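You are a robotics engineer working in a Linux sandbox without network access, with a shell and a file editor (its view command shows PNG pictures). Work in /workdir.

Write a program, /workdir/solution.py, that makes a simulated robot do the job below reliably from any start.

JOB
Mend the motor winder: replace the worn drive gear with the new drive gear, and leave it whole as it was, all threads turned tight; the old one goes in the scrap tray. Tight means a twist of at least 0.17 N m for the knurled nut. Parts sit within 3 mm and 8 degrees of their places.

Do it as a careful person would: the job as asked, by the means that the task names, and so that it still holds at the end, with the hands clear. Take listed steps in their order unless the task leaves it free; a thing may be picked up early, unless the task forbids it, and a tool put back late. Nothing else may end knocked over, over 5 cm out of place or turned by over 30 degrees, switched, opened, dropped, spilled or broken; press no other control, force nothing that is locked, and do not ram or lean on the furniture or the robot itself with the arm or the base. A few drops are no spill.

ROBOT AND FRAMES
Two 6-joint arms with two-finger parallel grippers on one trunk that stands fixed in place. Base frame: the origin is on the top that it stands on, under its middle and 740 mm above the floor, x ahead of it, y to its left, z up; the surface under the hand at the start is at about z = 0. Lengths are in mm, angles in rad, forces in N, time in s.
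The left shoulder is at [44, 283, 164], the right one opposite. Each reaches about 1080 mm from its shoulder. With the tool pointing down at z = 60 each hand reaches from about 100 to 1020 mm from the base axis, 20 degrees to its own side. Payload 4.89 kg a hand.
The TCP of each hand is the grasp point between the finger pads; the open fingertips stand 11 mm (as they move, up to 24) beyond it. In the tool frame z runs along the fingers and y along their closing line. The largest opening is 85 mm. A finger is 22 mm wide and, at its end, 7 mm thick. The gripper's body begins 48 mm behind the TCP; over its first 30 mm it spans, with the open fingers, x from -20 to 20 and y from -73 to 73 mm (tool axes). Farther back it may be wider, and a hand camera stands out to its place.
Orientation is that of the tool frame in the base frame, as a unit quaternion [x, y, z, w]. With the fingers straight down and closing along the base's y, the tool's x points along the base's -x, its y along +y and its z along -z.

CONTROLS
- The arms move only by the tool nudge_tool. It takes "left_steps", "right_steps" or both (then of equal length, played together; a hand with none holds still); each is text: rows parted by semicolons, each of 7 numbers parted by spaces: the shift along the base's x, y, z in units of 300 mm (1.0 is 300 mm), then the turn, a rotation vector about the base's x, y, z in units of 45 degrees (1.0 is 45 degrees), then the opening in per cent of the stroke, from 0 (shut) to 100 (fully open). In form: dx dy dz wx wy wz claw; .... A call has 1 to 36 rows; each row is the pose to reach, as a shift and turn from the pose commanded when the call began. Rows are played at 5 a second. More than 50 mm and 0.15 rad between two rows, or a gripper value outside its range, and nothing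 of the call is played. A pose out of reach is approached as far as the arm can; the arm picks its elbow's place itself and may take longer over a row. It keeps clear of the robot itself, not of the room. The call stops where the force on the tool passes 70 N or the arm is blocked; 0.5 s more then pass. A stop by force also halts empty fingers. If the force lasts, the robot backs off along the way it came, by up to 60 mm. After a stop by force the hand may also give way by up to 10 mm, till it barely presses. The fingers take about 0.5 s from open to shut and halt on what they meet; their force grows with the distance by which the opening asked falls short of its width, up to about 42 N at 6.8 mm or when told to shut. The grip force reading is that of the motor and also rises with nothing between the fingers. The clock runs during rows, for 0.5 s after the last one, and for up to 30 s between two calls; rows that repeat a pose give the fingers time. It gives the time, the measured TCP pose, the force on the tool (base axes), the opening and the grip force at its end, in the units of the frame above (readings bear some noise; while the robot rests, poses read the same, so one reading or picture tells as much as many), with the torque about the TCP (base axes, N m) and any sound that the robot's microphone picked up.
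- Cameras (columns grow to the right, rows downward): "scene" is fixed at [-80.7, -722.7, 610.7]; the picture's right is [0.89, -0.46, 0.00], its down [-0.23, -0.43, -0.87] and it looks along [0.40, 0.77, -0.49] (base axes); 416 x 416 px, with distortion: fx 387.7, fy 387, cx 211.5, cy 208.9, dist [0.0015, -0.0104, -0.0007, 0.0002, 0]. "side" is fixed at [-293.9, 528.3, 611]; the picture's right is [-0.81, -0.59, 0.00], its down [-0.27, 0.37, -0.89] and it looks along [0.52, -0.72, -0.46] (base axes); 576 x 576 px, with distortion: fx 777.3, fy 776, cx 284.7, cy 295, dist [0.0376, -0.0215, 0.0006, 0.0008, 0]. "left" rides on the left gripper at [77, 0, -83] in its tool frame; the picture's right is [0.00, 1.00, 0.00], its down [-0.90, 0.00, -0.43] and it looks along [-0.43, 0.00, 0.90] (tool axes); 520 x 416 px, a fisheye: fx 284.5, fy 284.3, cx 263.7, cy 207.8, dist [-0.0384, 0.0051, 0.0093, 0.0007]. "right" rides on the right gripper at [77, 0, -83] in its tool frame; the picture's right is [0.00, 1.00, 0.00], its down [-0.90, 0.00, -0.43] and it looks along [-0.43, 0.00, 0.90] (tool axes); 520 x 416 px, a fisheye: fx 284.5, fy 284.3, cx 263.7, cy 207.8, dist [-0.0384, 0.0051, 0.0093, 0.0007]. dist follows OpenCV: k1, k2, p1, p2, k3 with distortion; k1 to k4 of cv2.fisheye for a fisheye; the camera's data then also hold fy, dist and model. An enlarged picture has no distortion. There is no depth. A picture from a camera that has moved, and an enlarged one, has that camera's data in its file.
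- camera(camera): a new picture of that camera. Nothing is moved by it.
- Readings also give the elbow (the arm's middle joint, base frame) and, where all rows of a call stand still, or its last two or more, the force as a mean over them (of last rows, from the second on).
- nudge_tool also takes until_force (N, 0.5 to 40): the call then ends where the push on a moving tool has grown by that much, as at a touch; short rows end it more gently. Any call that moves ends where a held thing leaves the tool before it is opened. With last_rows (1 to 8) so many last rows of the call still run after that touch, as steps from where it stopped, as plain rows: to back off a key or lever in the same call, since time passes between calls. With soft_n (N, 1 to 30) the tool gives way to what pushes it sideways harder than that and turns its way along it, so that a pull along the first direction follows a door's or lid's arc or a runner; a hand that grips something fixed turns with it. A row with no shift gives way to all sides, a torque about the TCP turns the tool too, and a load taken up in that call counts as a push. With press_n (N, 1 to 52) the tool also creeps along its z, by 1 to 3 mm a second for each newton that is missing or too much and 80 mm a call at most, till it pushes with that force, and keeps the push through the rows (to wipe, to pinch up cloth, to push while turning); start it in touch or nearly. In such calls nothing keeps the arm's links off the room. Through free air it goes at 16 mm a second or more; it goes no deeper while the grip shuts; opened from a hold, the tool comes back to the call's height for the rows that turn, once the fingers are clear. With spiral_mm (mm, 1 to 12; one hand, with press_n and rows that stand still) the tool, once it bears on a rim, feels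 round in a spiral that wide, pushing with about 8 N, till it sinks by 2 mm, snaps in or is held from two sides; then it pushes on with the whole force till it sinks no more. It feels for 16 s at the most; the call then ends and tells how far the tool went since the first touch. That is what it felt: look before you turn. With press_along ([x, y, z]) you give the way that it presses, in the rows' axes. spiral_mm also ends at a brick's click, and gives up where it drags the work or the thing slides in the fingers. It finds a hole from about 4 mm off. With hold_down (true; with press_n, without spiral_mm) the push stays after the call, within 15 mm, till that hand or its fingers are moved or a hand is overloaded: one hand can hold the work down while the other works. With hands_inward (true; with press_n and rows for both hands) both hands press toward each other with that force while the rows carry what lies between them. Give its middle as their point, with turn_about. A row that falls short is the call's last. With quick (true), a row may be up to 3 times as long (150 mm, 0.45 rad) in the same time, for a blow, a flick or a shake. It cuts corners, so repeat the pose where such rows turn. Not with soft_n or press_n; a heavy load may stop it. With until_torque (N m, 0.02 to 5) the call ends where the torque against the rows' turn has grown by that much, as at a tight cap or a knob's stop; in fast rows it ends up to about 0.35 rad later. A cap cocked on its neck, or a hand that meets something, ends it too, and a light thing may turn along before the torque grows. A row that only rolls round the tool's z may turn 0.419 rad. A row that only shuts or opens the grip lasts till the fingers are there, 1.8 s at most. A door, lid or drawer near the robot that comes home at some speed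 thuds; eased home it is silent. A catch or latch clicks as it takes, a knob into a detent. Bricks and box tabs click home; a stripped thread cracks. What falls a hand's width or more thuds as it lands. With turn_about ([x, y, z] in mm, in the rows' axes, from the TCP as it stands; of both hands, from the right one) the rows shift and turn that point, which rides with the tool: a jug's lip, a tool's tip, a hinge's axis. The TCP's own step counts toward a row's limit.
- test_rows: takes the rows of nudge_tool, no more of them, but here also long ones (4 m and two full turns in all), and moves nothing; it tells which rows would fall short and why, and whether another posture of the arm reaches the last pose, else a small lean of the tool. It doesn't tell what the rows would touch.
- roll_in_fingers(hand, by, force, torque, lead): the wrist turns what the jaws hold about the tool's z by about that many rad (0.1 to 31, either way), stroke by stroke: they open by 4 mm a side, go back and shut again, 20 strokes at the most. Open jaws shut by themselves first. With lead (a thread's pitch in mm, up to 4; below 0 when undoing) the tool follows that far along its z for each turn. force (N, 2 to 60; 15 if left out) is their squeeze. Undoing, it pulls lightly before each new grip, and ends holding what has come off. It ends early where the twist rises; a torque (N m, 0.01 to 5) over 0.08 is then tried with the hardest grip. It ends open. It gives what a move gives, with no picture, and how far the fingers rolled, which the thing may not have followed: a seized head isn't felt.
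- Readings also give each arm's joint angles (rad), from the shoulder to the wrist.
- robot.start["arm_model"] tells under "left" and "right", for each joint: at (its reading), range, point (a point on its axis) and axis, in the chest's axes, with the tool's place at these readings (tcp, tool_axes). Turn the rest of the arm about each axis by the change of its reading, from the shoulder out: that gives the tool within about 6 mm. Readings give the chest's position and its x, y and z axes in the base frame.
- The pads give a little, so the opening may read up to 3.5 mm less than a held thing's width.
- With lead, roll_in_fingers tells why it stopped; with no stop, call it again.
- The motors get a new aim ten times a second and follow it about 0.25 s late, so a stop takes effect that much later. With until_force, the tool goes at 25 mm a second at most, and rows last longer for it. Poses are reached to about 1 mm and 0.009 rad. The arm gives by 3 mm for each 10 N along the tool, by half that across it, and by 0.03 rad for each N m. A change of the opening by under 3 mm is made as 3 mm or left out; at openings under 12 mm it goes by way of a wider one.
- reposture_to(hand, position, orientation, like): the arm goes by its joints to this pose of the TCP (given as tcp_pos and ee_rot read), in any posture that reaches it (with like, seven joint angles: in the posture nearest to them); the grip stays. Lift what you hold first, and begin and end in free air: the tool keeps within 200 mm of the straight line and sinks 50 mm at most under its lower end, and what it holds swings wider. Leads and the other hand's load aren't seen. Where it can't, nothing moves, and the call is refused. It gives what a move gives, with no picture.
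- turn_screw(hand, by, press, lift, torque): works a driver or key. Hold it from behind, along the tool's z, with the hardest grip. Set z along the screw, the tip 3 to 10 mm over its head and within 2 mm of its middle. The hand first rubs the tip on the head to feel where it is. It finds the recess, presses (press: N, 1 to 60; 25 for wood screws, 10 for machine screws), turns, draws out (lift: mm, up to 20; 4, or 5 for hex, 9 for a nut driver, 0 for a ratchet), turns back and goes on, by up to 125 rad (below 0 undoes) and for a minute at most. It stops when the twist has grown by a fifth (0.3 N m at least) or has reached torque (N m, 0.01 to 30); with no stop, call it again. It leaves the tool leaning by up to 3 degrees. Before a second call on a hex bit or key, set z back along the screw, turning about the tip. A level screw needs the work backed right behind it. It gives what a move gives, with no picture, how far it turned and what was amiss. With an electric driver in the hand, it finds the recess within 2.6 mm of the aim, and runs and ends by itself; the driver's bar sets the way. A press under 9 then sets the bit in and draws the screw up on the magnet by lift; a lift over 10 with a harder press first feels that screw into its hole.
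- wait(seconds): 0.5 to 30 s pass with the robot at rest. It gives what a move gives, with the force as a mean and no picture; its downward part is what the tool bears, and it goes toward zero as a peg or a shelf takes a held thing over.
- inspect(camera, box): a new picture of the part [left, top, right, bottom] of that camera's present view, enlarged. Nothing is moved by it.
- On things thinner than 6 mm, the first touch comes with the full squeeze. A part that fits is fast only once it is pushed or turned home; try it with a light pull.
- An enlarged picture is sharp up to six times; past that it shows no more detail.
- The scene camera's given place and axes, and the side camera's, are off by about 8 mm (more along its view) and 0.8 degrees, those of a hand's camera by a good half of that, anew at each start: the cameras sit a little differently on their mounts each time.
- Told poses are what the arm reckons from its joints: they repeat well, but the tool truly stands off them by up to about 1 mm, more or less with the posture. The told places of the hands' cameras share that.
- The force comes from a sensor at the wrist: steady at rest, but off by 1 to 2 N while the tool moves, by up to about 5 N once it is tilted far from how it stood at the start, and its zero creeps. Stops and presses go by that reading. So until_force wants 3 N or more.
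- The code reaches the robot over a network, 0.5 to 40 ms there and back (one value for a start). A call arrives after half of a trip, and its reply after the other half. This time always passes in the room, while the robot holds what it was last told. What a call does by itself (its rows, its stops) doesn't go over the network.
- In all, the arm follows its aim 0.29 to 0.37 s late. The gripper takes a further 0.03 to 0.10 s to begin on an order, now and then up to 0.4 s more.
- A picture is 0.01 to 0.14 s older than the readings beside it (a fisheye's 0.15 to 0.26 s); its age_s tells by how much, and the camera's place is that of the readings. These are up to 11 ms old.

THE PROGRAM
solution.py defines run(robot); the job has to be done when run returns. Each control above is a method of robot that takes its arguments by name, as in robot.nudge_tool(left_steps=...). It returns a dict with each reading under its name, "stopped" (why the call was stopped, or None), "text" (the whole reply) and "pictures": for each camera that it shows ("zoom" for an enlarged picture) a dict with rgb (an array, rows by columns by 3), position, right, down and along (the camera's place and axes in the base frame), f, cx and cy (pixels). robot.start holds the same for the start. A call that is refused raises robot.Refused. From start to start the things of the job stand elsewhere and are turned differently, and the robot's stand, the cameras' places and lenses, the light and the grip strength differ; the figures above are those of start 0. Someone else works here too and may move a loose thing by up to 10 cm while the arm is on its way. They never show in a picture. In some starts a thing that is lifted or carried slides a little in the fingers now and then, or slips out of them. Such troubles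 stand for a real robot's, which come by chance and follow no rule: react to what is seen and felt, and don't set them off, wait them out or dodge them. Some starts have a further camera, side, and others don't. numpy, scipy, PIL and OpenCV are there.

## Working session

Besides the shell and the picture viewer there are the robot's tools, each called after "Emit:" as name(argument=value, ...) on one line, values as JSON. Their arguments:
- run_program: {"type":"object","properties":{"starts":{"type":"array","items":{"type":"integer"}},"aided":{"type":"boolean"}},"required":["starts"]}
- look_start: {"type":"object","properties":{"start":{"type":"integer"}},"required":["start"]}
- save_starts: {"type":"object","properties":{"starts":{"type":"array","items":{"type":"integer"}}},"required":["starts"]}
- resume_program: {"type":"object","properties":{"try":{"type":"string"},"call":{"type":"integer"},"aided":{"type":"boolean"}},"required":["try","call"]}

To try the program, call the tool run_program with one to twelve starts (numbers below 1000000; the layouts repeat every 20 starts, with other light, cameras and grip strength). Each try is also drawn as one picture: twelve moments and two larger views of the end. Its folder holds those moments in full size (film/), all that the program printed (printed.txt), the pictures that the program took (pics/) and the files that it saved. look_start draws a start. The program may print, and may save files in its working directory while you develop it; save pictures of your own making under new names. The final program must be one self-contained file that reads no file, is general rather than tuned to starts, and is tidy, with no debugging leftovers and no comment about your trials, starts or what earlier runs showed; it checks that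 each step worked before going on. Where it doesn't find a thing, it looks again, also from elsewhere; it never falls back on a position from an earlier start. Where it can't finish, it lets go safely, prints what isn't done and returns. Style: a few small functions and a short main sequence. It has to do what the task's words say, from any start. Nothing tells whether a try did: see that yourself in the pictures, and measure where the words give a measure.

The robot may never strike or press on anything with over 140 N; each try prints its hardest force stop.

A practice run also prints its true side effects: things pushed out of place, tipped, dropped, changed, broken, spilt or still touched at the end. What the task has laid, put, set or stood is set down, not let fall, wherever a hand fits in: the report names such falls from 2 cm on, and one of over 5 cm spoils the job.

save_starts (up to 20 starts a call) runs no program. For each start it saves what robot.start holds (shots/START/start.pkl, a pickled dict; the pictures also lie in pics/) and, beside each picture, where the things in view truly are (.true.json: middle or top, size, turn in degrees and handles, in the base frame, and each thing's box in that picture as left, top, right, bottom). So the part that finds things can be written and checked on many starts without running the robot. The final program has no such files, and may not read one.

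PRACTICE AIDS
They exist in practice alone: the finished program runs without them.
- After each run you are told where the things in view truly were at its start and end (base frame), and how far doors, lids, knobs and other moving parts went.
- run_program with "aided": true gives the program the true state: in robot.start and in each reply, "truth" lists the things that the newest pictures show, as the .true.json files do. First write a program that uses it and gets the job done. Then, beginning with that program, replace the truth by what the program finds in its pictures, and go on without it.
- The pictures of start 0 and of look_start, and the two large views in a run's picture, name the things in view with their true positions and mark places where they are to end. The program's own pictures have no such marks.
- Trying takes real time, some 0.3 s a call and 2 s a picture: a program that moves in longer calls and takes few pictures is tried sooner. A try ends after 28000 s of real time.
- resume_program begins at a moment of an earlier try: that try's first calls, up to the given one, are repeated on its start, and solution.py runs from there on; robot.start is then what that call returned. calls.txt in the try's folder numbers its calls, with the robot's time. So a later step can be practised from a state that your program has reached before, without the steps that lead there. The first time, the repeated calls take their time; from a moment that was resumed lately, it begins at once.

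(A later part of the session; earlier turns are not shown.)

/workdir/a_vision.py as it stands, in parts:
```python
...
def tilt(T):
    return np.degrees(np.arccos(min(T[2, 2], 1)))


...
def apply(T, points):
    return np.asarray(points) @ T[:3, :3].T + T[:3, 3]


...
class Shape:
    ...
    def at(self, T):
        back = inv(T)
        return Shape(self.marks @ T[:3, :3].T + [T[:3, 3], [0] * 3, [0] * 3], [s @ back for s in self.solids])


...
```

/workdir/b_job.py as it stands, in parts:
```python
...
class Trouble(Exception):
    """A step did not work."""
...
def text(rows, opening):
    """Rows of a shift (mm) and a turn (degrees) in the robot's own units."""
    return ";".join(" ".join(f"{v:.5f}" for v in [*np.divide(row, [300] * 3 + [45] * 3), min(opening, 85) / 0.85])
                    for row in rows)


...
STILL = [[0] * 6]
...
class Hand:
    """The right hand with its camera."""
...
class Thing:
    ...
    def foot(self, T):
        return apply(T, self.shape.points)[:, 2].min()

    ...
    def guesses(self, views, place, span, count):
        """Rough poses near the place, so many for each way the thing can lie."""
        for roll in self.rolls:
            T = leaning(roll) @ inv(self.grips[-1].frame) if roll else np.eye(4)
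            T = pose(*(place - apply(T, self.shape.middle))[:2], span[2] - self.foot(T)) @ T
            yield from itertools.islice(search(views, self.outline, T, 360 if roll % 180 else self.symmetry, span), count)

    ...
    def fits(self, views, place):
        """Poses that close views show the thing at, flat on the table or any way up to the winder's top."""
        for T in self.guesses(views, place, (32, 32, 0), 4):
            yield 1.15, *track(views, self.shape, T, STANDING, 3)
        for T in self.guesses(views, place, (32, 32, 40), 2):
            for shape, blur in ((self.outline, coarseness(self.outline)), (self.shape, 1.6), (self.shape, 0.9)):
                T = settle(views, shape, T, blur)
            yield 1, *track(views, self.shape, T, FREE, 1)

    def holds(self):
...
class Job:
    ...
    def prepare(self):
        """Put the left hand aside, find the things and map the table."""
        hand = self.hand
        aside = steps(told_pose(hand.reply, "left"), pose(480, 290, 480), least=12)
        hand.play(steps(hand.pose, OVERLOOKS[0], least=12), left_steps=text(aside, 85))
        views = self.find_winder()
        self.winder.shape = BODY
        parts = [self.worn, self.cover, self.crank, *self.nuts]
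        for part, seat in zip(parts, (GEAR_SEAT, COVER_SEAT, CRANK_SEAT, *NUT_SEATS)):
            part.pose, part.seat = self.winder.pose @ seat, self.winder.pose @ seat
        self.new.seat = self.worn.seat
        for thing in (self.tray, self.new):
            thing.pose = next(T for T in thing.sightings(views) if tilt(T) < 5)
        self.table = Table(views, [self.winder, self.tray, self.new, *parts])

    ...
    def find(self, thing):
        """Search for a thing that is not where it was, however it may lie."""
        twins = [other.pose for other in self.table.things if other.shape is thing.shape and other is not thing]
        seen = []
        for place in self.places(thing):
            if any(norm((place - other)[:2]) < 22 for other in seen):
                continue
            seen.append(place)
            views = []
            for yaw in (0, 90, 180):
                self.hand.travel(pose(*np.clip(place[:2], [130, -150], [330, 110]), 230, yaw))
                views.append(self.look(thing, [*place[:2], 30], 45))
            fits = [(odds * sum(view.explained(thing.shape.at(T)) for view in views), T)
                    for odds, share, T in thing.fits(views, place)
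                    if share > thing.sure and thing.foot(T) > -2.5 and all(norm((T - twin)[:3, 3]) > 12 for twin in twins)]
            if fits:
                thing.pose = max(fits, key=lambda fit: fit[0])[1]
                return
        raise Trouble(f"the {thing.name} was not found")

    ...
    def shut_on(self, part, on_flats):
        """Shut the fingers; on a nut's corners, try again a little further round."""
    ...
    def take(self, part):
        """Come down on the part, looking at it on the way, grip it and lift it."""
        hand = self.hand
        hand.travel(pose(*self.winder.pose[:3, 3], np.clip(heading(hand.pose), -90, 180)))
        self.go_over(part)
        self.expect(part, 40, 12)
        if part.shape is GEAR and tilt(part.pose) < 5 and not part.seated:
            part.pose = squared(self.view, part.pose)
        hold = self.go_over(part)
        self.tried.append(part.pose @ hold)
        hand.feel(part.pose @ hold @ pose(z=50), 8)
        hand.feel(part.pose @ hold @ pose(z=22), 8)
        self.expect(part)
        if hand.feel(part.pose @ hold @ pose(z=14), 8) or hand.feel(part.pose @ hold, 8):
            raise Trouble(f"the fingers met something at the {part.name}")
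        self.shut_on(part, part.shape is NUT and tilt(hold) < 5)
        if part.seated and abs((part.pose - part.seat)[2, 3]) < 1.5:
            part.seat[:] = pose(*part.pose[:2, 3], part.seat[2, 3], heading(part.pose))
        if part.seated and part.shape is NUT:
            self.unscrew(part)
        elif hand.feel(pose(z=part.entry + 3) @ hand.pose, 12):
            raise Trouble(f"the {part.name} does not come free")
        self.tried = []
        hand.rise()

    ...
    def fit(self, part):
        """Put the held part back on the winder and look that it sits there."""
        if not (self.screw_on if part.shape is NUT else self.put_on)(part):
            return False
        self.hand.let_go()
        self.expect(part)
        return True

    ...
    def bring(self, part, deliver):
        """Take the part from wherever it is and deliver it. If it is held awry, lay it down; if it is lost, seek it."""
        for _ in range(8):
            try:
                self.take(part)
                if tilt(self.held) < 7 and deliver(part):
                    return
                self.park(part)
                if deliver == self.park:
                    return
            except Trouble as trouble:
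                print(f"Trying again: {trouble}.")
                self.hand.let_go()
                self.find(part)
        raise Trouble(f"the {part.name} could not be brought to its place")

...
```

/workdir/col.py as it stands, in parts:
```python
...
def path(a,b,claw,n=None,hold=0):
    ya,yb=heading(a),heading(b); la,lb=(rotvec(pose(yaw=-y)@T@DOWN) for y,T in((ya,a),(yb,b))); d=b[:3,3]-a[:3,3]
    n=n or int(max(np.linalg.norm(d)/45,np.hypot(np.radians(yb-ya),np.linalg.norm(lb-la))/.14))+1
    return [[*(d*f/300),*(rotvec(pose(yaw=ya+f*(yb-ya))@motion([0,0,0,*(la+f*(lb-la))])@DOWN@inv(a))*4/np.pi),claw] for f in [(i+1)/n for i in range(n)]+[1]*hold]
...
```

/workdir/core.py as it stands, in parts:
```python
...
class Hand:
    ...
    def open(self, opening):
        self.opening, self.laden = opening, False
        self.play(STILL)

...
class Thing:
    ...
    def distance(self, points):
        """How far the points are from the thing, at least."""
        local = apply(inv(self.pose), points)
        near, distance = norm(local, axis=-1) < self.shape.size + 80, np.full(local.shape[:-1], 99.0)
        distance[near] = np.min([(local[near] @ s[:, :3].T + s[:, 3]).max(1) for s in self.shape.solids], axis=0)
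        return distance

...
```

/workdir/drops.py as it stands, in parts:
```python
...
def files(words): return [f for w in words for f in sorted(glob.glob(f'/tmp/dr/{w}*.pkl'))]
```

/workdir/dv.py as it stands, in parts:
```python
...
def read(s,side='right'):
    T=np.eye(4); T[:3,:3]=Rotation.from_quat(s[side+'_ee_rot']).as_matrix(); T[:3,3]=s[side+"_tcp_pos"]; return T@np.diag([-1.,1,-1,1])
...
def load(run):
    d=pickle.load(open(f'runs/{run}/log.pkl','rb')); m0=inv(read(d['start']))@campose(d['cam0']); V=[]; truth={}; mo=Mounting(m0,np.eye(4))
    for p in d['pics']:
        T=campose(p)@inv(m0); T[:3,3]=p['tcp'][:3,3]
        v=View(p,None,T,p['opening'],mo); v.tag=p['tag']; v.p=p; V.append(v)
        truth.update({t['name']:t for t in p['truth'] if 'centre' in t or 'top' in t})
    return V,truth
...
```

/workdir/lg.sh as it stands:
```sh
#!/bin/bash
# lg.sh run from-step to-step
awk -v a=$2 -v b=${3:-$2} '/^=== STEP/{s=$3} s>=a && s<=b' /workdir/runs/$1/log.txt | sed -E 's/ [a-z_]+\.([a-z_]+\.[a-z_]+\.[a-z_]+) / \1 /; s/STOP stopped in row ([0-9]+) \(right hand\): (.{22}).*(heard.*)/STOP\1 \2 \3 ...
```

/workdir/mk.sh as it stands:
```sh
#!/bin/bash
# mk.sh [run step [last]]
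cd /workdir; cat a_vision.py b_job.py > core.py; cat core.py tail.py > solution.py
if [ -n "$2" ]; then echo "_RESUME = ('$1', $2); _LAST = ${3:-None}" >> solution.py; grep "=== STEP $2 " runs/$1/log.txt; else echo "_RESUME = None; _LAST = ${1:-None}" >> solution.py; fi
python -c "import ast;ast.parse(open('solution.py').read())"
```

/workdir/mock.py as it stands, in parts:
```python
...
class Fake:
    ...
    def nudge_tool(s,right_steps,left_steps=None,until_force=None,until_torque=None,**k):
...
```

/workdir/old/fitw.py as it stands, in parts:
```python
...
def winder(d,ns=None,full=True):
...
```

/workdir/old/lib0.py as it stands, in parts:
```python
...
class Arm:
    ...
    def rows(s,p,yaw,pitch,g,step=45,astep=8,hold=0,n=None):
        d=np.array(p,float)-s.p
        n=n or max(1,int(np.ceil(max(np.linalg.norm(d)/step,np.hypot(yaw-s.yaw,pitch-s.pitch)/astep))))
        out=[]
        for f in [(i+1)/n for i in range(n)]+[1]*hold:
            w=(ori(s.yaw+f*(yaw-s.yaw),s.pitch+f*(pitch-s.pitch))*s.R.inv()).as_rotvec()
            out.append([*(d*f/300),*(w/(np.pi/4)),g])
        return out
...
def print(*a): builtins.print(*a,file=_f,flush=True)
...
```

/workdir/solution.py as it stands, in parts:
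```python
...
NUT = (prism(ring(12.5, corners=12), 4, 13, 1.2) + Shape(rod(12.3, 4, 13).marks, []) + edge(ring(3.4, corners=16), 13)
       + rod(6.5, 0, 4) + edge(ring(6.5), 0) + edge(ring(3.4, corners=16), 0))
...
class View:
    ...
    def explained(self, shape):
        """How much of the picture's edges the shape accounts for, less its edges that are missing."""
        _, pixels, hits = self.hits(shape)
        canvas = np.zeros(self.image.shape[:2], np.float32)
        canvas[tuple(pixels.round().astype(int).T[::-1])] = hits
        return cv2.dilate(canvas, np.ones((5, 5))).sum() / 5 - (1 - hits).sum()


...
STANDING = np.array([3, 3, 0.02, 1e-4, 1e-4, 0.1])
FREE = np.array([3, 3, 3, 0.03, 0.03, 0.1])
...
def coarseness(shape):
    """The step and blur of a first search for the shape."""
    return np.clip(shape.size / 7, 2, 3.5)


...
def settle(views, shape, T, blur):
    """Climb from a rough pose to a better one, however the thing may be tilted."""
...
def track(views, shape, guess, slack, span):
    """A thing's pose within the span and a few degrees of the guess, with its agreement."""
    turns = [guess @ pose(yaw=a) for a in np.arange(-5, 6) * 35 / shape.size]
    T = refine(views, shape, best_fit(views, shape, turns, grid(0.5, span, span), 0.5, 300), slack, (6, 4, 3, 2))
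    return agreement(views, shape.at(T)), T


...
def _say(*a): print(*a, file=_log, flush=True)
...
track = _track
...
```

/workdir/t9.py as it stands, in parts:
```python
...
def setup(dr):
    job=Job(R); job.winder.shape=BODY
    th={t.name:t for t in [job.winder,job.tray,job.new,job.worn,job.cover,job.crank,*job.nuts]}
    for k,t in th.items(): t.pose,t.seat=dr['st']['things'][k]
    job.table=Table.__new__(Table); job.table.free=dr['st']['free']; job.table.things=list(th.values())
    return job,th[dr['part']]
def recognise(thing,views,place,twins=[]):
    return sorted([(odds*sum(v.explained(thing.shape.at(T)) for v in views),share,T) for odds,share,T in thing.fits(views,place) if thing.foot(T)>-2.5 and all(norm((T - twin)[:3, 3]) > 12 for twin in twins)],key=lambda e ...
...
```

```bash
cd /workdir && cat /tmp/o2.txt | tail -5; python - <<'E'
import pickle,glob,numpy as np
R=[r for f in glob.glob('/tmp/neg_*') for r in pickle.load(open(f,'rb'))]
for n in ('crank','cover','right nut','worn gear'):
    L=[r for r in R if r[0]==n and r[4]>-2.5 and r[6]>10]
    print(n,len(L))
    for r in sorted(L,key=lambda r:-r[2])[:4]: print('  any ',r[1],'%.2f ex %.0f foot %.0f pen %.2f d %.0f %.0f'%r[2:8])
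    for r in sorted([r for r in L if r[5]<.05],key=lambda r:-r[2])[:5]: print('  free',r[1],'%.2f ex %.0f foot %.0f pen %.2f d %.0f %.0f'%r[2:8])
    print('  max ex',max(r[3] for r in L if r[5]<.05))
E
cat > t12.py <<'E'
from t9 import *
import os
for a in files(['nut','gear','cover','crank']):
    f=a.replace('/dr/','/fit_')
    if not os.path.exists(f): continue
    dr=pickle.load(open(a,'rb')); job,part=setup(dr); T=pickle.load(open(f,'rb'))
    rest=[t for t in job.table.things if t is not part]
    P=apply(T,part.shape.points); D=np.array([t.distance(P) for t in rest]); d=D.min(0)
    if d.min()<-1: print(dr['name'],'pen %.2f %.2f min %.1f'%((d<-2).mean(),(d<-4).mean(),d.min()),rest[D.min(1).argmin()].name,apply(inv(job.winder.pose)@T,part.shape.middle).round(),round(tilt(T)))
E
python t12.py
```

```text
crank 400
  any  cover 43 263 0.47 ex 431 foot 26 pen 0.24 d 49 23
  any  nut 59 144 0.46 ex 427 foot 46 pen 0.13 d 132 26
  any  nut 59 144 0.45 ex 611 foot 50 pen 0.11 d 140 39
  any  cover 43 263 0.40 ex 273 foot 28 pen 0.04 d 58 29
  free cover 43 263 0.40 ex 273 foot 28 pen 0.04 d 58 29
  free cover 43 263 0.39 ex 261 foot 28 pen 0.04 d 58 29
  free cover 43 263 0.36 ex 44 foot 0 pen 0.04 d 46 31
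  free nut 59 144 0.34 ex 447 foot 57 pen 0.04 d 142 37
  free cover 59 308 0.30 ex 399 foot 18 pen 0.00 d 151 46
  max ex 619.0470772378554
cover 268
  any  crank 40 65 0.67 ex 2472 foot 52 pen 0.06 d 14 4
  any  crank 40 65 0.67 ex 794 foot -0 pen 0.34 d 70 29
  any  crank 40 65 0.66 ex 790 foot -0 pen 0.34 d 70 29
  any  crank 40 65 0.63 ex 704 foot 0 pen 0.23 d 69 21
  free nut 59 144 0.49 ex 991 foot 52 pen 0.01 d 46 21
  free crank 40 65 0.43 ex 2383 foot 52 pen 0.02 d 15 9
  free nut 50 144 0.30 ex 569 foot -1 pen 0.00 d 165 32
  free nut 50 144 0.28 ex 705 foot -1 pen 0.00 d 162 39
  free gear 45 315 0.28 ex 610 foot 12 pen 0.01 d 44 61
  max ex 2382.551829455585
right nut 257
  any  gear 50 360 0.59 ex 658 foot 1 pen 0.00 d 180 2
  any  gear 42 362 0.59 ex 858 foot 0 pen 0.16 d 330 0
  any  gear 42 362 0.56 ex 373 foot -1 pen 0.11 d 331 2
  any  cover 53 302 0.51 ex 189 foot 9 pen 0.22 d 211 25
  free gear 50 360 0.59 ex 658 foot 1 pen 0.00 d 180 2
  free gear 50 360 0.50 ex 588 foot 0 pen 0.00 d 181 0
  free gear 40 306 0.37 ex 190 foot 17 pen 0.05 d 135 32
  free gear 50 360 0.37 ex 306 foot -0 pen 0.00 d 181 15
  free crank 43 59 0.36 ex 163 foot -0 pen 0.03 d 121 37
  max ex 657.9511495356552
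worn gear 171
  any  nut 45 235 0.58 ex 1591 foot 0 pen 0.00 d 217 1
  any  nut 45 235 0.57 ex 1635 foot 0 pen 0.00 d 217 2
  any  cover 43 263 0.55 ex 233 foot 2 pen 0.71 d 67 45
  any  nut 45 235 0.54 ex 1828 foot 0 pen 0.00 d 218 1
  free nut 45 235 0.58 ex 1591 foot 0 pen 0.00 d 217 1
  free nut 45 235 0.57 ex 1635 foot 0 pen 0.00 d 217 2
  free nut 45 235 0.54 ex 1828 foot 0 pen 0.00 d 218 1
  free cover 53 302 0.26 ex -2 foot -0 pen 0.00 d 138 45
  free crank 48 59 0.25 ex 125 foot 36 pen 0.00 d 177 77
  max ex 1828.1548557346778
nut 42 256 pen 0.16 0.04 min -4.0 crank [-100.   39.    7.] 0
gear 50 360 pen 0.05 0.05 min -10.2 winder [-34. -19.  19.] 113
gear 53 345 pen 0.00 0.00 min -1.2 scrap tray [-62.   9.  15.] 118
gear 57 297 pen 0.08 0.05 min -12.1 winder [-31.  35.  19.] 113
cover 43 263 pen 0.31 0.26 min -20.3 winder [36. 53. 36.] 14
cover 46 263 pen 0.02 0.01 min -5.0 new gear [105.  23.  14.] 6
crank 40 65 pen 0.00 0.00 min -1.9 cover [ -1. -15.  73.] 92
crank 41 65 pen 0.00 0.00 min -1.5 worn gear [-1. -5. 65.] 179
crank 43 59 pen 0.02 0.00 min -2.9 scrap tray [75. 26. 18.] 161
```

```bash
cd /workdir && python - <<'E'
import pickle,glob,numpy as np
R=[r for f in glob.glob('/tmp/neg_*') for r in pickle.load(open(f,'rb'))]
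for n in ('crank','cover','right nut','worn gear'):
    L=[r for r in R if r[0]==n and r[4]>-2.5 and r[6]>25 and r[7]>12]
    print(n,len(L))
    for r in sorted(L,key=lambda r:-r[3])[:4]: print('  any ',r[1],'%.2f ex %.0f foot %.0f pen %.2f d %.0f %.0f'%r[2:8])
E
cat > t13.py <<'E'
from t9 import *
V,d=rec('019_start123')
st=pickle.loads(d['states'][4][1]); job,part=setup(dict(st=st,part='cover'))
for ns in ((202,205,208),(224,227,230)):
  vs=[V[n] for n in ns]
  for v in vs:
    for t in job.table.things:
        if t is not part: v.in_front+=t.shape[:0].at(t.pose)
  for place in ([253,10,9],[150,-50,9]):
    for e in recognise(part,vs,np.array(place,float))[:3]: print(ns,place,'%.0f %.2f'%e[:2],xy(e[2]),round(tilt(e[2])))
E
python t13.py
```

```text
crank 382
  any  nut 59 144 0.15 ex 663 foot 52 pen 0.08 d 141 27
  any  gear 45 315 0.07 ex 623 foot 3 pen 0.13 d 123 43
  any  nut 42 138 0.12 ex 619 foot 2 pen 0.00 d 300 36
  any  nut 59 144 0.45 ex 611 foot 50 pen 0.11 d 140 39
cover 253
  any  crank 48 59 0.17 ex 1399 foot 5 pen 0.00 d 209 67
  any  crank 48 59 0.21 ex 1104 foot 5 pen 0.00 d 209 68
  any  nut 59 144 0.49 ex 991 foot 52 pen 0.01 d 46 21
  any  crank 40 65 0.15 ex 989 foot 3 pen 0.07 d 62 40
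right nut 239
  any  gear 50 360 0.37 ex 306 foot -0 pen 0.00 d 181 15
  any  gear 50 360 0.35 ex 305 foot -2 pen 0.02 d 182 15
  any  crank 48 59 0.21 ex 302 foot -0 pen 0.12 d 168 15
  any  gear 42 362 0.29 ex 289 foot 2 pen 0.16 d 330 16
worn gear 160
  any  nut 42 138 0.15 ex 291 foot 6 pen 0.00 d 178 42
  any  cover 43 263 0.55 ex 233 foot 2 pen 0.71 d 67 45
  any  crank 40 65 0.31 ex 208 foot 22 pen 0.26 d 44 42
  any  nut 50 144 0.18 ex 146 foot 36 pen 0.00 d 126 52
(202, 205, 208) [253, 10, 9] 971 0.46 [265.11  12.2   43.97 179.88] 173
(202, 205, 208) [253, 10, 9] 877 0.11 [287.96   4.34  18.71 179.95] 96
(202, 205, 208) [253, 10, 9] 854 0.37 [265.51   1.4   39.66  -0.23] 4
(202, 205, 208) [150, -50, 9] 2791 0.73 [171.27 -26.17  -0.03 -20.39] 0
(202, 205, 208) [150, -50, 9] 2631 0.77 [171.16 -26.23  -0.94 -20.4 ] 0
(202, 205, 208) [150, -50, 9] 1958 0.54 [171.25 -26.14  -0.02 159.6 ] 0
(224, 227, 230) [253, 10, 9] 968 0.52 [264.86   8.61  44.18  -0.06] 173
(224, 227, 230) [253, 10, 9] 669 0.19 [216.6    6.33  20.89   0.21] 101
(224, 227, 230) [253, 10, 9] 638 0.16 [216.6   12.04  21.52 180.26] 101
(224, 227, 230) [150, -50, 9] 2622 0.73 [171.07 -26.03  -0.03 -20.4 ] 0
(224, 227, 230) [150, -50, 9] 2484 0.77 [170.96 -26.1   -0.88 -20.4 ] 0
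(224, 227, 230) [150, -50, 9] 1834 0.55 [171.04 -26.01  -0.02 159.6 ] 0
```

```bash
cd /workdir && python - <<'E'
s=open('b_job.py').read()
def rep(a,b):
    global s
    assert s.count(a)==1,(a,s.count(a)); s=s.replace(a,b)
rep('''        """Poses that close views show the thing at, flat on the table or any way up to the winder's top."""
        for T in self.guesses(views, place, (32, 32, 0), 4):
            yield 1.15, *track(views, self.shape, T, STANDING, 3)
        for T in self.guesses(views, place, (32, 32, 40), 2):
            for shape, blur in ((self.outline, coarseness(self.outline)), (self.shape, 1.6), (self.shape, 0.9)):
                T = settle(views, shape, T, blur)
            yield 1, *track(views, self.shape, T, FREE, 1)
''','''        """Poses at which close views clearly show the thing, the best first; flat on the table is the likeliest."""
        found = [(1.15, *track(views, self.shape, T, STANDING, 3)) for T in self.guesses(views, place, (32, 32, 0), 4)]
        for T in self.guesses(views, place, (32, 32, 40), 2):
            for shape, blur in ((self.outline, coarseness(self.outline)), (self.shape, 1.6), (self.shape, 0.9)):
                T = settle(views, shape, T, blur)
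            found.append((1, *track(views, self.shape, T, FREE, 1)))
        found = [(odds * sum(view.explained(self.shape.at(T)) for view in views), T)
                 for odds, share, T in found if share > 0.8 * self.sure and self.foot(T) > -2.5]
        return [T for merit, T in sorted(found, key=lambda fit: -fit[0]) if merit > 400 + 11 * self.shape.size]
''')
rep('''            fits = [(odds * sum(view.explained(thing.shape.at(T)) for view in views), T)
                    for odds, share, T in thing.fits(views, place)
                    if share > thing.sure and thing.foot(T) > -2.5 and all(norm((T - twin)[:3, 3]) > 12 for twin in twins)]
            if fits:
                thing.pose = max(fits, key=lambda fit: fit[0])[1]
                return
''','''            for T in thing.fits(views, place):
                if all(norm((T - twin)[:3, 3]) > 12 for twin in twins):
                    thing.pose = T
                    return
''')
rep('''        self.shut_on(part, part.shape is NUT and tilt(hold) < 5)
''','''        self.shut_on(part, part.shape is NUT and tilt(hold) < 5)
''')
rep('''        hand = self.hand
        further = part.pose''','''        hand = self.hand
        self.held = inv(hand.pose) @ part.pose
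        further = part.pose''')
rep('''                print(f"Trying again: {trouble}.")
''','''                print(f"Trying again: {trouble}.")
                if self.hand.opening == 0:
                    part.pose = self.hand.pose @ self.held
''')
open('b_job.py','w').write(s)
E
cat > tail_drop.py <<'E'

# ---- deliberate drops, to practise the recovery
_rng = np.random.default_rng(_SEED)
_play0, _bring0, _armed = Hand.play, Job.bring, [0]
def _bring(job, part, deliver):
    _armed[0] = int(_rng.random() < _P.get(part.name.split()[-1], 0.7)) * int(_rng.integers(1, 3))
    if deliver == job.park: _armed[0] *= int(_rng.random() < 0.7)
    return _bring0(job, part, deliver)
Job.bring = _bring
def _play(hand, rows, **k):
    if _armed[0] and hand.laden and not k and _sys._getframe(1).f_code.co_name == 'go' and _sys._getframe(2).f_code.co_name in ('rise', 'travel') and len(rows) > 1:
        _armed[0] -= 1
        if not _armed[0]:
            i = int(_rng.integers(1, len(rows) + 1)); _say('    DROP after row', i, 'of', len(rows))
            hand.reply = hand.robot.nudge_tool(right_steps=text(rows[:i], 0) + ';' + text((rows[i:] + rows[-1:] * 2)[:2], 45))
            hand.reply = hand.robot.nudge_tool(right_steps=text(STILL, 0))
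            hand.laden = False
            raise Trouble('dropped on purpose')
    return _play0(hand, rows, **k)
Hand.play = _play
_run0 = run
def run(robot):
    global _rng
    _rng = np.random.default_rng(_SEED + int(abs(robot.start['right_tcp_pos'][0] * 1000 + robot.start['pictures']['right']['rgb'].sum())))
    _run0(robot)
E
cat > mkd.sh <<'E'
#!/bin/bash
cd /workdir; ./mk.sh "${@:2}"; echo "_SEED = $1; _P = {}" >> solution.py; cat tail_drop.py >> solution.py
E
chmod +x mkd.sh; ./mkd.sh 1
```

```text
(no output)
```

Emit:
run_program(starts=[123,124,125,126], aided=true)

```text
start 123: the program ran to its end; ended at 1245 s after 733 calls; force stops 1, the hardest at 70 N; side effects: none; picture: runs/020_start123/film.png
truly, at the start (base frame, mm): double gear middle [252.0, 20.0, 56.0], turned -90.0 degrees; new drive gear middle [216.0, -168.0, 22.0], turned -17.0 degrees; winder cover middle [252.0, 10.0, 76.0], turned -90.0 degrees; winder crank middle [247.0, -12.0, 104.0], turned 180.0 degrees; knurled nut middle [252.0, 82.0, 77.0], turned -90.0 degrees; knurled nut middle [252.0, -62.0, 77.0], turned -90.0 degrees; worn drive gear middle [252.0, -12.0, 77.0], turned -90.0 degrees; scrap tray top [369.0, 87.0, 4.0], turned 143.0 degrees; winder leaflet middle [584.0, 12.0, 133.0], turned -93.0 degrees; clamp bar middle [457.0, -315.0, 16.0], turned 0.0 degrees; clamp bar middle [407.0, -315.0, 16.0], turned 0.0 degrees; wing rib middle [292.0, -278.0, 18.0], turned -90.0 degrees; root rib middle [292.0, -305.0, 18.0], turned -90.0 degrees; wing rib middle [292.0, -332.0, 18.0], turned -90.0 degrees; root rib middle [292.0, -359.0, 18.0], turned -90.0 degrees; wing rib middle [292.0, -386.0, 18.0], turned -90.0 degrees
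truly, at the end (base frame, mm): double gear middle [252.0, 20.0, 56.0], turned -90.0 degrees; new drive gear middle [252.0, -12.0, 77.0], turned 0.0 degrees; winder cover middle [252.0, 10.0, 75.0], turned -90.0 degrees; winder crank middle [247.0, -12.0, 104.0], turned 180.0 degrees; knurled nut middle [252.0, 82.0, 77.0], turned 56.0 degrees; knurled nut middle [252.0, -62.0, 77.0], turned -125.0 degrees; worn drive gear middle [369.0, 87.0, 26.0], turned -90.0 degrees; scrap tray top [369.0, 87.0, 4.0], turned 143.0 degrees; winding hook middle [252.0, 52.0, 38.0], turned to 0.0 degrees (shut 0.0, open 360.0); scrap tray middle [369.0, 87.0, 15.0], turned 143.0 degrees; winder leaflet middle [584.0, 12.0, 133.0], turned -93.0 degrees
truly, parts that move: winding hook turns from 0 (shut) to 360 (open) degrees: 0 at the start, 0 to 0 on the way, 0 at the end
Trying again: dropped on purpose.
Trying again: dropped on purpose.
Trying again: the fingers did not shut on the part.
Trying again: the fingers met something at the left nut.
Trying again: dropped on purpose.
finished 733 1244.7

start 124: the program ran to its end; ended at 608 s after 322 calls; force stops 0; side effects: none; picture: runs/020_start124/film.png
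truly, at the start (base frame, mm): double gear middle [252.0, 70.0, 56.0], turned -90.0 degrees; new drive gear middle [362.0, 8.0, 22.0], turned 39.0 degrees; winder cover middle [252.0, 60.0, 76.0], turned -90.0 degrees; winder crank middle [247.0, 38.0, 104.0], turned 180.0 degrees; knurled nut middle [252.0, 132.0, 77.0], turned -90.0 degrees; knurled nut middle [252.0, -12.0, 77.0], turned -90.0 degrees; worn drive gear middle [252.0, 38.0, 77.0], turned -90.0 degrees; scrap tray top [290.0, 279.0, 4.0], turned -155.0 degrees; winder leaflet middle [581.0, 66.0, 133.0], turned -87.0 degrees
truly, at the end (base frame, mm): double gear middle [252.0, 70.0, 56.0], turned -91.0 degrees; new drive gear middle [362.0, 8.0, 22.0], turned 39.0 degrees; winder cover middle [176.0, -93.0, 10.0], turned -90.0 degrees; winder crank middle [239.0, -104.0, 16.0], turned -120.0 degrees; knurled nut middle [331.0, 132.0, 7.0], turned 67.0 degrees; knurled nut middle [344.0, -84.0, 7.0], turned 8.0 degrees; worn drive gear middle [283.0, 194.0, 14.0], turned 76.0 degrees; scrap tray top [290.0, 280.0, 4.0], turned -155.0 degrees; scrap tray middle [290.0, 280.0, 15.0], turned -155.0 degrees; winding hook middle [252.0, 102.0, 38.0], turned to 0.0 degrees (shut 0.0, open 360.0); winder leaflet middle [581.0, 66.0, 133.0], turned -87.0 degrees
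truly, parts that move: winding hook turns from 0 (shut) to 360 (open) degrees: 0 at the start, 0 to 0 on the way, 0 at the end
Trying again: dropped on purpose.
Trying again: dropped on purpose.
Trying again: the fingers met something at the worn gear.
step 5 call 322 Refused: row 1 steps farther than a row can; nothing moved

start 125: the program ran to its end; ended at 1057 s after 661 calls; force stops 0; side effects: none; picture: runs/020_start125/film.png
truly, at the start (base frame, mm): double gear middle [202.0, -30.0, 56.0], turned -90.0 degrees; new drive gear middle [361.0, -200.0, 22.0], turned 74.0 degrees; winder cover middle [202.0, -40.0, 76.0], turned -90.0 degrees; winder crank middle [197.0, -62.0, 104.0], turned 180.0 degrees; knurled nut middle [202.0, 32.0, 77.0], turned -90.0 degrees; knurled nut middle [202.0, -112.0, 77.0], turned -90.0 degrees; worn drive gear middle [202.0, -62.0, 77.0], turned -90.0 degrees; scrap tray top [130.0, 104.0, 4.0], turned -117.0 degrees; winder leaflet middle [493.0, 65.0, 133.0], turned -94.0 degrees; clamp bar middle [407.0, -365.0, 16.0], turned 0.0 degrees; clamp bar middle [357.0, -365.0, 16.0], turned 0.0 degrees; wing rib middle [242.0, -328.0, 18.0], turned -90.0 degrees; root rib middle [242.0, -355.0, 18.0], turned -90.0 degrees; wing rib middle [242.0, -382.0, 18.0], turned -90.0 degrees; root rib middle [242.0, -409.0, 18.0], turned -90.0 degrees; wing rib middle [242.0, -436.0, 18.0], turned -90.0 degrees
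truly, at the end (base frame, mm): double gear middle [202.0, -30.0, 56.0], turned -90.0 degrees; new drive gear middle [202.0, -62.0, 77.0], turned 90.0 degrees; winder cover middle [202.0, -40.0, 75.0], turned -90.0 degrees; winder crank middle [197.0, -62.0, 104.0], turned 180.0 degrees; knurled nut middle [202.0, 32.0, 77.0], turned -38.0 degrees; knurled nut middle [202.0, -112.0, 77.0], turned 174.0 degrees; worn drive gear middle [130.0, 105.0, 26.0], turned -180.0 degrees; scrap tray top [130.0, 104.0, 4.0], turned -117.0 degrees; winding hook middle [202.0, 2.0, 38.0], turned to -4.4 degrees (shut 0.0, open 360.0); winder leaflet middle [496.0, 65.0, 133.0], turned -93.0 degrees; scrap tray middle [130.0, 104.0, 15.0], turned -117.0 degrees
truly, parts that move: winding hook turns from 0 (shut) to 360 (open) degrees: 0 at the start, -4.4 to 0 on the way, -4.4 at the end
Trying again: dropped on purpose.
Trying again: dropped on purpose.
Trying again: dropped on purpose.
Trying again: the crank is not where it should be.
finished 661 1057.0

start 126: the program ran to its end; ended at 721 s after 417 calls; force stops 0; side effects: none; picture: runs/020_start126/film.png
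truly, at the start (base frame, mm): double gear middle [202.0, -30.0, 56.0], turned -90.0 degrees; new drive gear middle [299.0, 51.0, 22.0], turned -146.0 degrees; winder cover middle [202.0, -40.0, 76.0], turned -90.0 degrees; winder crank middle [197.0, -62.0, 104.0], turned 180.0 degrees; knurled nut middle [202.0, 32.0, 77.0], turned -90.0 degrees; knurled nut middle [202.0, -112.0, 77.0], turned -90.0 degrees; worn drive gear middle [202.0, -62.0, 77.0], turned -90.0 degrees; scrap tray top [165.0, 161.0, 4.0], turned -68.0 degrees; winder leaflet middle [488.0, 52.0, 133.0], turned -88.0 degrees; clamp bar middle [407.0, -365.0, 16.0], turned 0.0 degrees; clamp bar middle [357.0, -365.0, 16.0], turned 0.0 degrees
truly, at the end (base frame, mm): double gear middle [202.0, -30.0, 56.0], turned -90.0 degrees; new drive gear middle [202.0, -62.0, 77.0], turned -91.0 degrees; winder cover middle [202.0, -39.0, 76.0], turned -90.0 degrees; winder crank middle [305.0, -192.0, 16.0], turned 179.0 degrees; knurled nut middle [270.0, -19.0, 7.0], turned 91.0 degrees; knurled nut middle [359.0, -282.0, 7.0], turned 41.0 degrees; worn drive gear middle [164.0, 161.0, 26.0], turned -89.0 degrees; scrap tray top [165.0, 161.0, 4.0], turned -68.0 degrees; winding hook middle [202.0, 2.0, 38.0], turned to 0.0 degrees (shut 0.0, open 360.0); wing rib middle [242.0, -328.0, 18.0], turned -90.0 degrees; root rib middle [242.0, -355.0, 18.0], turned -90.0 degrees; clamp bar middle [407.0, -365.0, 16.0], turned 0.0 degrees; wing rib middle [242.0, -382.0, 18.0], turned -90.0 degrees; clamp bar middle [363.0, -394.0, 16.0], turned -10.0 degrees; winder leaflet middle [488.0, 52.0, 133.0], turned -88.0 degrees; root rib middle [242.0, -409.0, 18.0], turned -90.0 degrees
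truly, parts that move: winding hook turns from 0 (shut) to 360 (open) degrees: 0 at the start, 0 to 0 on the way, 0 at the end
Trying again: dropped on purpose.
Trying again: dropped on purpose.
Trying again: the right nut is not where it should be.
Trying again: the fingers met something at the right nut.
Trying again: dropped on purpose.
step 8 call 417 Refused: row 1 steps farther than a row can; nothing moved
```

```bash
cd /workdir; grep -n -A45 "DROP" runs/020_start124/log.txt | tail -52 | sed -E 's/^[0-9]+[-:]//' | grep -v "look t[0-9]" | cut -c1-200; tail -20 runs/020_start124/log.txt
```

```text
    CHOSE of 16 167.0 26.4 31.1 y110.4 t(-0.0 0.0) w 24.1 room 4.6 lean 0
234 take.go_over.travel.go t454 167.1 26.3 149.8 y110.0 t(0.1 0.1) F [0.6, -0.5, -0.7] Tz 0.01 op 38.0   
235 bring.take.feel t457 166.9 26.8 81.0 y110.5 t(0.2 0.1) F [0.7, -0.9, -0.7] Tz 0.02 op 38.0 {'until_force': 8}  
236 bring.take.feel t460 167.3 25.8 53.3 y110.5 t(0.2 0.1) F [0.3, -0.3, 0.0] Tz 0.02 op 38.0 {'until_force': 8}  
--
    DROP after row 3 of 6
269 bring.scrap.travel.go t499 284.5 239.9 150.4 y90.5 t(-0.2 0.0) F [0.2, -1.3, -0.7] Tz -0.02 op 44.7   
270 bring.scrap.travel.go t500 284.4 239.8 150.3 y90.4 t(-0.2 -0.1) F [-0.1, -1.5, -0.8] Tz -0.02 op 0.0   
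271 bring.let_go.open t502 284.4 239.8 150.3 y90.4 t(-0.2 -0.1) F [0.0, -1.6, -0.8] Tz -0.01 op 14.0   
    FIND worn gear last 284.9 240.4 107.9 y0.6 t(0.2 -0.2)
272 bring.find.travel.go t505 285.2 109.9 229.4 y0.2 t(0.1 -0.0) F [0.6, 0.0, -1.4] Tz 0.0 op 14.0   
274 bring.find.look.look PIC worn driv [283, 194, 14] y76.0 t122 f-19.0; scrap tra [290, 280, 15] y-155.0 t0 f0.0
275 bring.find.travel.go t509 284.8 110.4 230.2 y90.2 t(0.2 -0.0) F [0.9, -0.4, -0.9] Tz -0.01 op 14.0   
277 bring.find.look.look PIC worn driv [283, 194, 14] y76.0 t122 f-19.0; scrap tra [290, 280, 15] y-155.0 t0 f0.0
278 bring.find.travel.go t513 284.8 110.4 229.9 y180.0 t(0.2 0.1) F [0.8, -0.5, -0.6] Tz 0.01 op 14.0   
280 bring.find.look.look PIC worn driv [283, 194, 14] y76.0 t122 f-19.0; scrap tra [290, 280, 15] y-155.0 t0 f0.0
281 places.survey.travel.go t533 265.2 9.0 400.3 y0.0 t(-0.3 12.2) F [0.3, -0.1, -1.3] Tz -0.02 op 14.0   
283 find.places.survey.look PIC worn driv [283, 194, 14] y76.0 t122 f-19.0
285 find.places.survey.look PIC worn driv [283, 194, 14] y76.0 t122 f-19.0
287 find.places.survey.look PIC worn driv [283, 194, 14] y76.0 t122 f-19.0
289 find.places.survey.look PIC worn driv [283, 194, 14] y76.0 t122 f-19.0
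290 bring.find.travel.go t546 329.8 8.0 229.8 y0.2 t(0.1 0.1) F [0.3, -0.1, -0.4] Tz -0.01 op 14.0   
292 bring.find.look.look PIC worn driv [283, 194, 14] y76.0 t122 f-19.0; scrap tra [290, 280, 15] y-155.0 t0 f0.0
293 bring.find.travel.go t550 329.7 8.8 229.4 y89.8 t(-0.1 -0.2) F [-0.2, -0.8, -0.2] Tz -0.02 op 14.0   
295 bring.find.look.look PIC worn driv [283, 194, 14] y76.0 t122 f-19.0; scrap tra [290, 280, 15] y-155.0 t0 f0.0
296 bring.find.travel.go t554 330.3 8.5 230.2 y179.8 t(-0.1 -0.1) F [0.3, -0.6, -0.9] Tz 0.02 op 14.0   
298 bring.find.look.look PIC worn driv [283, 194, 14] y76.0 t122 f-19.0; scrap tra [290, 280, 15] y-155.0 t0 f0.0
299 bring.find.travel.go t570 282.2 109.9 230.5 y0.5 t(0.0 0.2) F [0.9, -0.4, -0.1] Tz -0.03 op 14.0   
301 bring.find.look.look PIC worn driv [283, 194, 14] y76.0 t122 f-19.0; scrap tra [290, 280, 15] y-155.0 t0 f0.0
302 bring.find.travel.go t575 282.4 109.4 229.6 y89.8 t(-0.0 0.2) F [0.6, -1.1, -1.6] Tz -0.01 op 14.0   
304 bring.find.look.look PIC worn driv [283, 194, 14] y76.0 t122 f-19.0; scrap tra [290, 280, 15] y-155.0 t0 f0.0
305 bring.find.travel.go t579 283.0 110.5 230.0 y180.1 t(0.3 -0.0) F [0.5, -0.3, -0.7] Tz -0.01 op 14.0   
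307 bring.find.look.look PIC worn driv [283, 194, 14] y76.0 t122 f-19.0; scrap tra [290, 280, 15] y-155.0 t0 f0.0
    FOUND worn gear [284.  195.1  13.7] tilt 122 cpu 186
308 bring.take.travel.go t591 252.4 60.5 150.3 y180.0 t(-0.1 -0.3) F [1.3, -0.9, -0.7] Tz 0.0 op 14.0   
309 take.go_over.choose.reaches TEST every row is in reach
    CHOSE of 2 291.0 206.3 31.1 y70.2 t(9.2 22.6) w 14 room -2.8 lean 100
310 take.go_over.travel.go t595 305.1 222.0 149.9 y68.3 t(8.7 23.0) F [-0.8, -1.2, -2.2] Tz -0.02 op 28.1   
    self.go(raised(goal, max(goal[2, 3], CARRY_HEIGHT)))
    ~~~~~~~^^^^^^^^^^^^^^^^^^^^^^^^^^^^^^^^^^^^^^^^^^^^^
  File "solution.py", line 502, in go
    if self.play(rows) or norm((self.pose - goal)[:3, 3]) > 5:
       ~~~~~~~~~^^^^^^
  File "solution.py", line 1185, in _play
    return _play0(hand, rows, **k)
  File "solution.py", line 491, in play
    self.reply = self.robot.nudge_tool(right_steps=text(rows, self.opening), **options)
                 ~~~~~~~~~~~~~~~~~~~~~^^^^^^^^^^^^^^^^^^^^^^^^^^^^^^^^^^^^^^^^^^^^^^^^^
  File "solution.py", line 1094, in _call
    try: o = getattr(s._r, name)(**k)
             ~~~~~~~~~~~~~~~~~~~^^^^^
    return self._answer()
           ~~~~~~~~~~~~^^
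Refused: row 1 steps farther than a row can; nothing moved
```

```bash
cd /workdir && W=190 ./lg.sh 020_start126 8 8 | head -120
```

```text
=== STEP 8 fit right nut after call 360 cpu 166
361 take.travel.go t621 202.6 -39.9 149.6 y90.2 t(0.2 0.5) F [0.2,0.8,-0.4] Tz 0.01 op 34.1   
362 go_over.choose.reaches TEST every row is in reach
    CHOSE of 72 271.9 -143.6 27.1 y111.9 t(-0.0 -0.0) w 24.25 room 10.9 lean 0
363 go_over.travel.go t623 271.6 -143.5 150.2 y111.8 t(-0.0 -0.2) F [-0.3,0.9,0.7] Tz 0.0 op 37.9   
365 sees.look.look PIC knurled n [270,-19,7] y91.0 t0 f0.0; knurled n [299,-171,12] y77.0 t90 f-5.0
    FIT NUT 0.03 284.1 -154.1 0.0 y73.3 t(0.0 -0.0)  from guess -4.9 -15.4 0.0 y6.3 t(0.0 0.0)  in hand -14.3 -7.4 -150.2 y-38.4 t(0.1 0.0)
    FIND right nut last 271.9 -143.6 0.0 y66.9 t(0.0 -0.0)
366 find.travel.go t627 272.1 -143.9 229.9 y0.3 t(0.2 -0.2) F [0.0,0.3,-0.4] Tz 0.0 op 37.9   
368 find.look.look PIC knurled n [270,-19,7] y91.0 t0 f0.0; knurled n [299,-171,12] y77.0 t90 f-5.0
369 find.travel.go t632 271.7 -143.7 230.4 y89.8 t(-0.2 -0.0) F [-0.3,0.2,0.0] Tz -0.01 op 37.9   
371 find.look.look PIC knurled n [270,-19,7] y91.0 t0 f0.0; knurled n [299,-171,12] y77.0 t90 f-5.0
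372 find.travel.go t636 271.8 -143.1 230.2 y180.1 t(-0.1 0.3) F [-0.7,0.4,0.3] Tz 0.02 op 37.9   
374 find.look.look PIC knurled n [270,-19,7] y91.0 t0 f0.0; knurled n [299,-171,12] y77.0 t90 f-5.0
    FOUND right nut [ 298.8 -170.6   12.3] tilt 90 cpu 183
375 take.travel.go t655 202.0 -40.8 149.1 y180.5 t(0.2 -0.0) F [0.3,-0.2,-0.2] Tz 0.01 op 37.9   
376 go_over.choose.reaches TEST every row is in reach
    CHOSE of 32 301.6 -177.0 32.1 y167.0 t(-15.5 -29.8) w 24.25 room -7.0 lean 60
377 go_over.travel.go t657 323.8 -193.6 150.5 y162.5 t(-14.4 -30.2) F [-0.8,2.4,0.1] Tz 0.12 op 37.9   
379 sees.look.look PIC knurled n [270,-19,7] y91.0 t0 f0.0; knurled n [299,-171,12] y77.0 t90 f-5.0
    FIT NUT 0.65 293.0 -169.6 12.3 y-13.1 t(-29.5 86.4)  from guess 0.2 -0.3 0.6 y-8.5 t(0.0 0.0)  in hand -37.5 21.6 -136.8 y150.3 t(-42.9 43.6)
380 go_over.choose.reaches TEST every row is in reach
    CHOSE of 18 306.2 -175.1 30.7 y166.9 t(-7.2 -30.0) w 24.25 room -5.4 lean 60
381 go_over.travel.go t659 328.6 -186.0 149.9 y165.0 t(-6.8 -30.3) F [-0.5,1.7,0.3] Tz 0.12 op 37.9   
382 take.feel t663 329.5 -186.0 74.2 y165.1 t(-6.4 -30.1) F [-0.4,1.3,0.4] Tz 0.11 op 37.9 {'force': 8}  
383 take.feel t665 316.2 -180.0 49.0 y165.2 t(-6.7 -30.2) F [-0.2,1.3,-0.3] Tz 0.11 op 37.9 {'force': 8}  
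385 sees.look.look PIC knurled n [270,-19,7] y91.0 t0 f0.0; knurled n [299,-171,12] y77.0 t90 f-5.0
    FIT NUT 0.62 293.8 -170.2 12.3 y-12.8 t(-29.5 86.4)  from guess 0.2 -0.2 1.0 y-0.0 t(-0.2 -0.2)  in hand 2.2 0.6 -44.1 y155.1 t(-35.9 48.4)
386 take.feel t667 314.1 -178.4 42.6 y165.3 t(-6.4 -29.7) F [-1.0,1.3,0.1] Tz 0.09 op 37.9 {'force': 8}  
387 take.feel t669 309.5 -177.1 36.7 y164.9 t(-6.0 -30.3) F [0.0,1.7,1.7] Tz 0.13 op 37.9 {'force': 8} STOP4 the force on the tool 
388 let_go.go t670 321.3 -183.1 57.7 y163.3 t(-6.2 -30.1) F [-1.4,1.6,-0.5] Tz 0.07 op 37.9   
389 let_go.rise.go t671 321.2 -183.5 150.3 y161.7 t(-5.7 -30.1) F [-0.7,1.9,-0.5] Tz 0.11 op 37.9   
    FIND right nut last 293.8 -170.2 12.3 y-12.8 t(-29.5 86.4)
390 find.travel.go t676 300.3 -149.1 229.1 y0.0 t(0.1 -0.1) F [0.5,0.6,-0.1] Tz 0.02 op 37.9   
392 find.look.look PIC knurled n [270,-19,7] y91.0 t0 f0.0; knurled n [298,-170,12] y77.0 t90 f-5.0
393 find.travel.go t680 300.2 -149.9 230.4 y90.0 t(-0.1 -0.2) F [0.1,0.2,-0.1] Tz 0.01 op 37.9   
395 find.look.look PIC knurled n [270,-19,7] y91.0 t0 f0.0; knurled n [298,-170,12] y77.0 t90 f-5.0
396 find.travel.go t685 300.3 -150.5 230.0 y179.9 t(-0.1 -0.0) F [-0.3,0.4,-0.2] Tz 0.01 op 37.9   
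398 find.look.look PIC knurled n [270,-19,7] y91.0 t0 f0.0; knurled n [298,-170,12] y77.0 t90 f-5.0
    FOUND right nut [ 298.6 -169.4   12.3] tilt 90 cpu 198
399 take.travel.go t701 201.7 -39.7 150.0 y180.3 t(0.3 0.1) F [-0.2,0.7,0.7] Tz 0.02 op 37.9   
400 go_over.choose.reaches TEST every row is in reach
    CHOSE of 16 303.3 -170.6 31.1 y166.6 t(-0.0 -10.0) w 24.25 room -5.1 lean 80
401 go_over.travel.go t702 312.2 -172.9 150.2 y166.4 t(0.1 -10.2) F [-0.6,0.9,0.8] Tz 0.04 op 37.9   
403 sees.look.look PIC knurled n [270,-19,7] y91.0 t0 f0.0; knurled n [298,-170,12] y77.0 t90 f-5.0
    FIT NUT 0.38 292.5 -168.5 12.3 y-13.1 t(-5.1 89.9)  from guess 0.1 -0.5 0.3 y8.5 t(-0.4 -0.0)  in hand -4.1 -0.2 -139.3 y179.3 t(-5.2 79.8)
404 go_over.choose.reaches TEST every row is in reach
    CHOSE of 22 306.2 -163.3 32.9 y166.9 t(21.4 9.9) w 24.25 room 1.2 lean 100
405 go_over.travel.go t705 301.6 -143.6 150.0 y164.5 t(20.9 10.5) F [0.3,-0.4,1.0] Tz 0.0 op 37.9   
406 take.feel t709 302.0 -143.8 78.6 y165.1 t(21.7 10.4) F [0.2,0.3,1.3] Tz 0.02 op 37.9 {'force': 8}  
407 take.feel t711 304.6 -154.9 53.1 y165.1 t(21.4 9.8) F [-0.2,0.3,1.5] Tz 0.02 op 37.9 {'force': 8}  
409 sees.look.look PIC knurled n [270,-19,7] y91.0 t0 f0.0; knurled n [298,-170,12] y77.0 t90 f-5.0
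    FIT NUT 0.63 292.5 -168.1 12.3 y-13.0 t(-7.3 89.8)  from guess -0.0 0.4 -0.1 y-2.8 t(-0.0 -0.0)  in hand 15.7 -0.1 -41.8 y179.6 t(8.9 99.0)
410 take.feel t713 305.6 -156.4 44.5 y164.6 t(24.1 10.6) F [-0.1,0.8,1.5] Tz 0.02 op 37.9 {'force': 8}  
411 take.feel t714 305.7 -161.3 33.4 y164.7 t(24.2 10.5) F [-0.3,0.9,1.5] Tz 0.04 op 37.9 {'force': 8}  
412 shut_on.shut.open t715 305.8 -161.0 34.7 y164.9 t(24.3 10.3) F [-0.8,-0.5,5.5] Tz 0.0 op 23.5   
413 take.feel t717 306.1 -161.3 48.1 y162.6 t(23.7 10.9) F [-0.2,-0.5,0.7] Tz 0.03 op 18.0 {'force': 12}  
    DROP after row 2 of 3
414 take.rise.go t718 305.7 -161.4 149.7 y160.0 t(23.5 11.3) F [-0.6,-0.1,1.1] Tz 0.06 op 44.9   
415 take.rise.go t720 305.7 -161.4 149.6 y160.1 t(23.7 11.3) F [-0.4,0.1,1.1] Tz 0.06 op 0.0   
416 let_go.open t721 305.7 -161.4 149.6 y160.1 t(23.7 11.3) F [-0.2,0.0,0.9] Tz 0.03 op 13.9   
    FIND right nut last 292.3 -167.3 126.9 y-17.5 t(-6.9 88.9)
417 find.travel.go nudge_tool EXC row 1 steps farther than a row can; nothing moved
Traceback (most recent call last):
  File "solution.py",line 1020,in bring
    self.take(part)
    ~~~~~~~~~^^^^^^
  File "solution.py",line 887,in take
    hand.rise()
    ~~~~~~~~~^^
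  File "solution.py",line 507,in rise
    self.go(raised(self.pose,CARRY_HEIGHT))
    ~~~~~~~^^^^^^^^^^^^^^^^^^^^^^^^^^^^^^^^^
  File "solution.py",line 502,in go
    if self.play(rows) or norm((self.pose - goal)[:3,3]) > 5:
       ~~~~~~~~~^^^^^^
  File "solution.py",line 1184,in _play
    raise Trouble('dropped on purpose')
<run_path>.Trouble: dropped on purpose

During handling of the above exception,another exception occurred:

Traceback (most recent call last):
  File "solution.py",line 1159,in run
    step(*arguments)
    ~~~~^^^^^^^^^^^^
  File "solution.py",line 1174,in _bring
    return _bring0(job,part,deliver)
  File "solution.py",line 1031,in bring
    self.find(part)
    ~~~~~~~~~^^^^^^
  File "solution.py",line 1125,in _find
    _say('    FIND',thing.name,'last',_p(thing.pose)); _find0(job,thing); _say('    FOUND',thing.name,thing.middle.round(1),'tilt %.0f' % tilt(thing.pose),'cpu %.0f' % _time.process_time())
                                                          ~~~~~~^^^^^^^^^^^^
  File "solution.py",line 818,in find
    self.hand.travel(pose(*np.clip(place[:2],[130,-150],[330,110]),230,yaw))
    ~~~~~~~~~~~~~~~~^^^^^^^^^^^^^^^^^^^^^^^^^^^^^^^^^^^^^^^^^^^^^^^^^^^^^^^^^^^^^^
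  File "solution.py",line 512,in travel
    self.go(raised(goal,max(goal[2,3],CARRY_HEIGHT)))
    ~~~~~~~^^^^^^^^^^^^^^^^^^^^^^^^^^^^^^^^^^^^^^^^^^^^^
  File "solution.py",line 502,in go
    if self.play(rows) or norm((self.pose - goal)[:3,3]) > 5:
       ~~~~~~~~~^^^^^^
  File "solution.py",line 1185,in _play
    return _play0(hand,rows,**k)
  File "solution.py",line 491,in play
    self.reply = self.robot.nudge_tool(right_steps=text(rows,self.opening),**options)
                 ~~~~~~~~~~~~~~~~~~~~~^^^^^^^^^^^^^^^^^^^^^^^^^^^^^^^^^^^^^^^^^^^^^^^^^
  File "solution.py",line 1094,in _call
    try: o = getattr(s._r,name)(**k)
             ~~~~~~~~~~~~~~~~~~~^^^^^
Refused: row 1 steps farther than a row can; nothing moved
```

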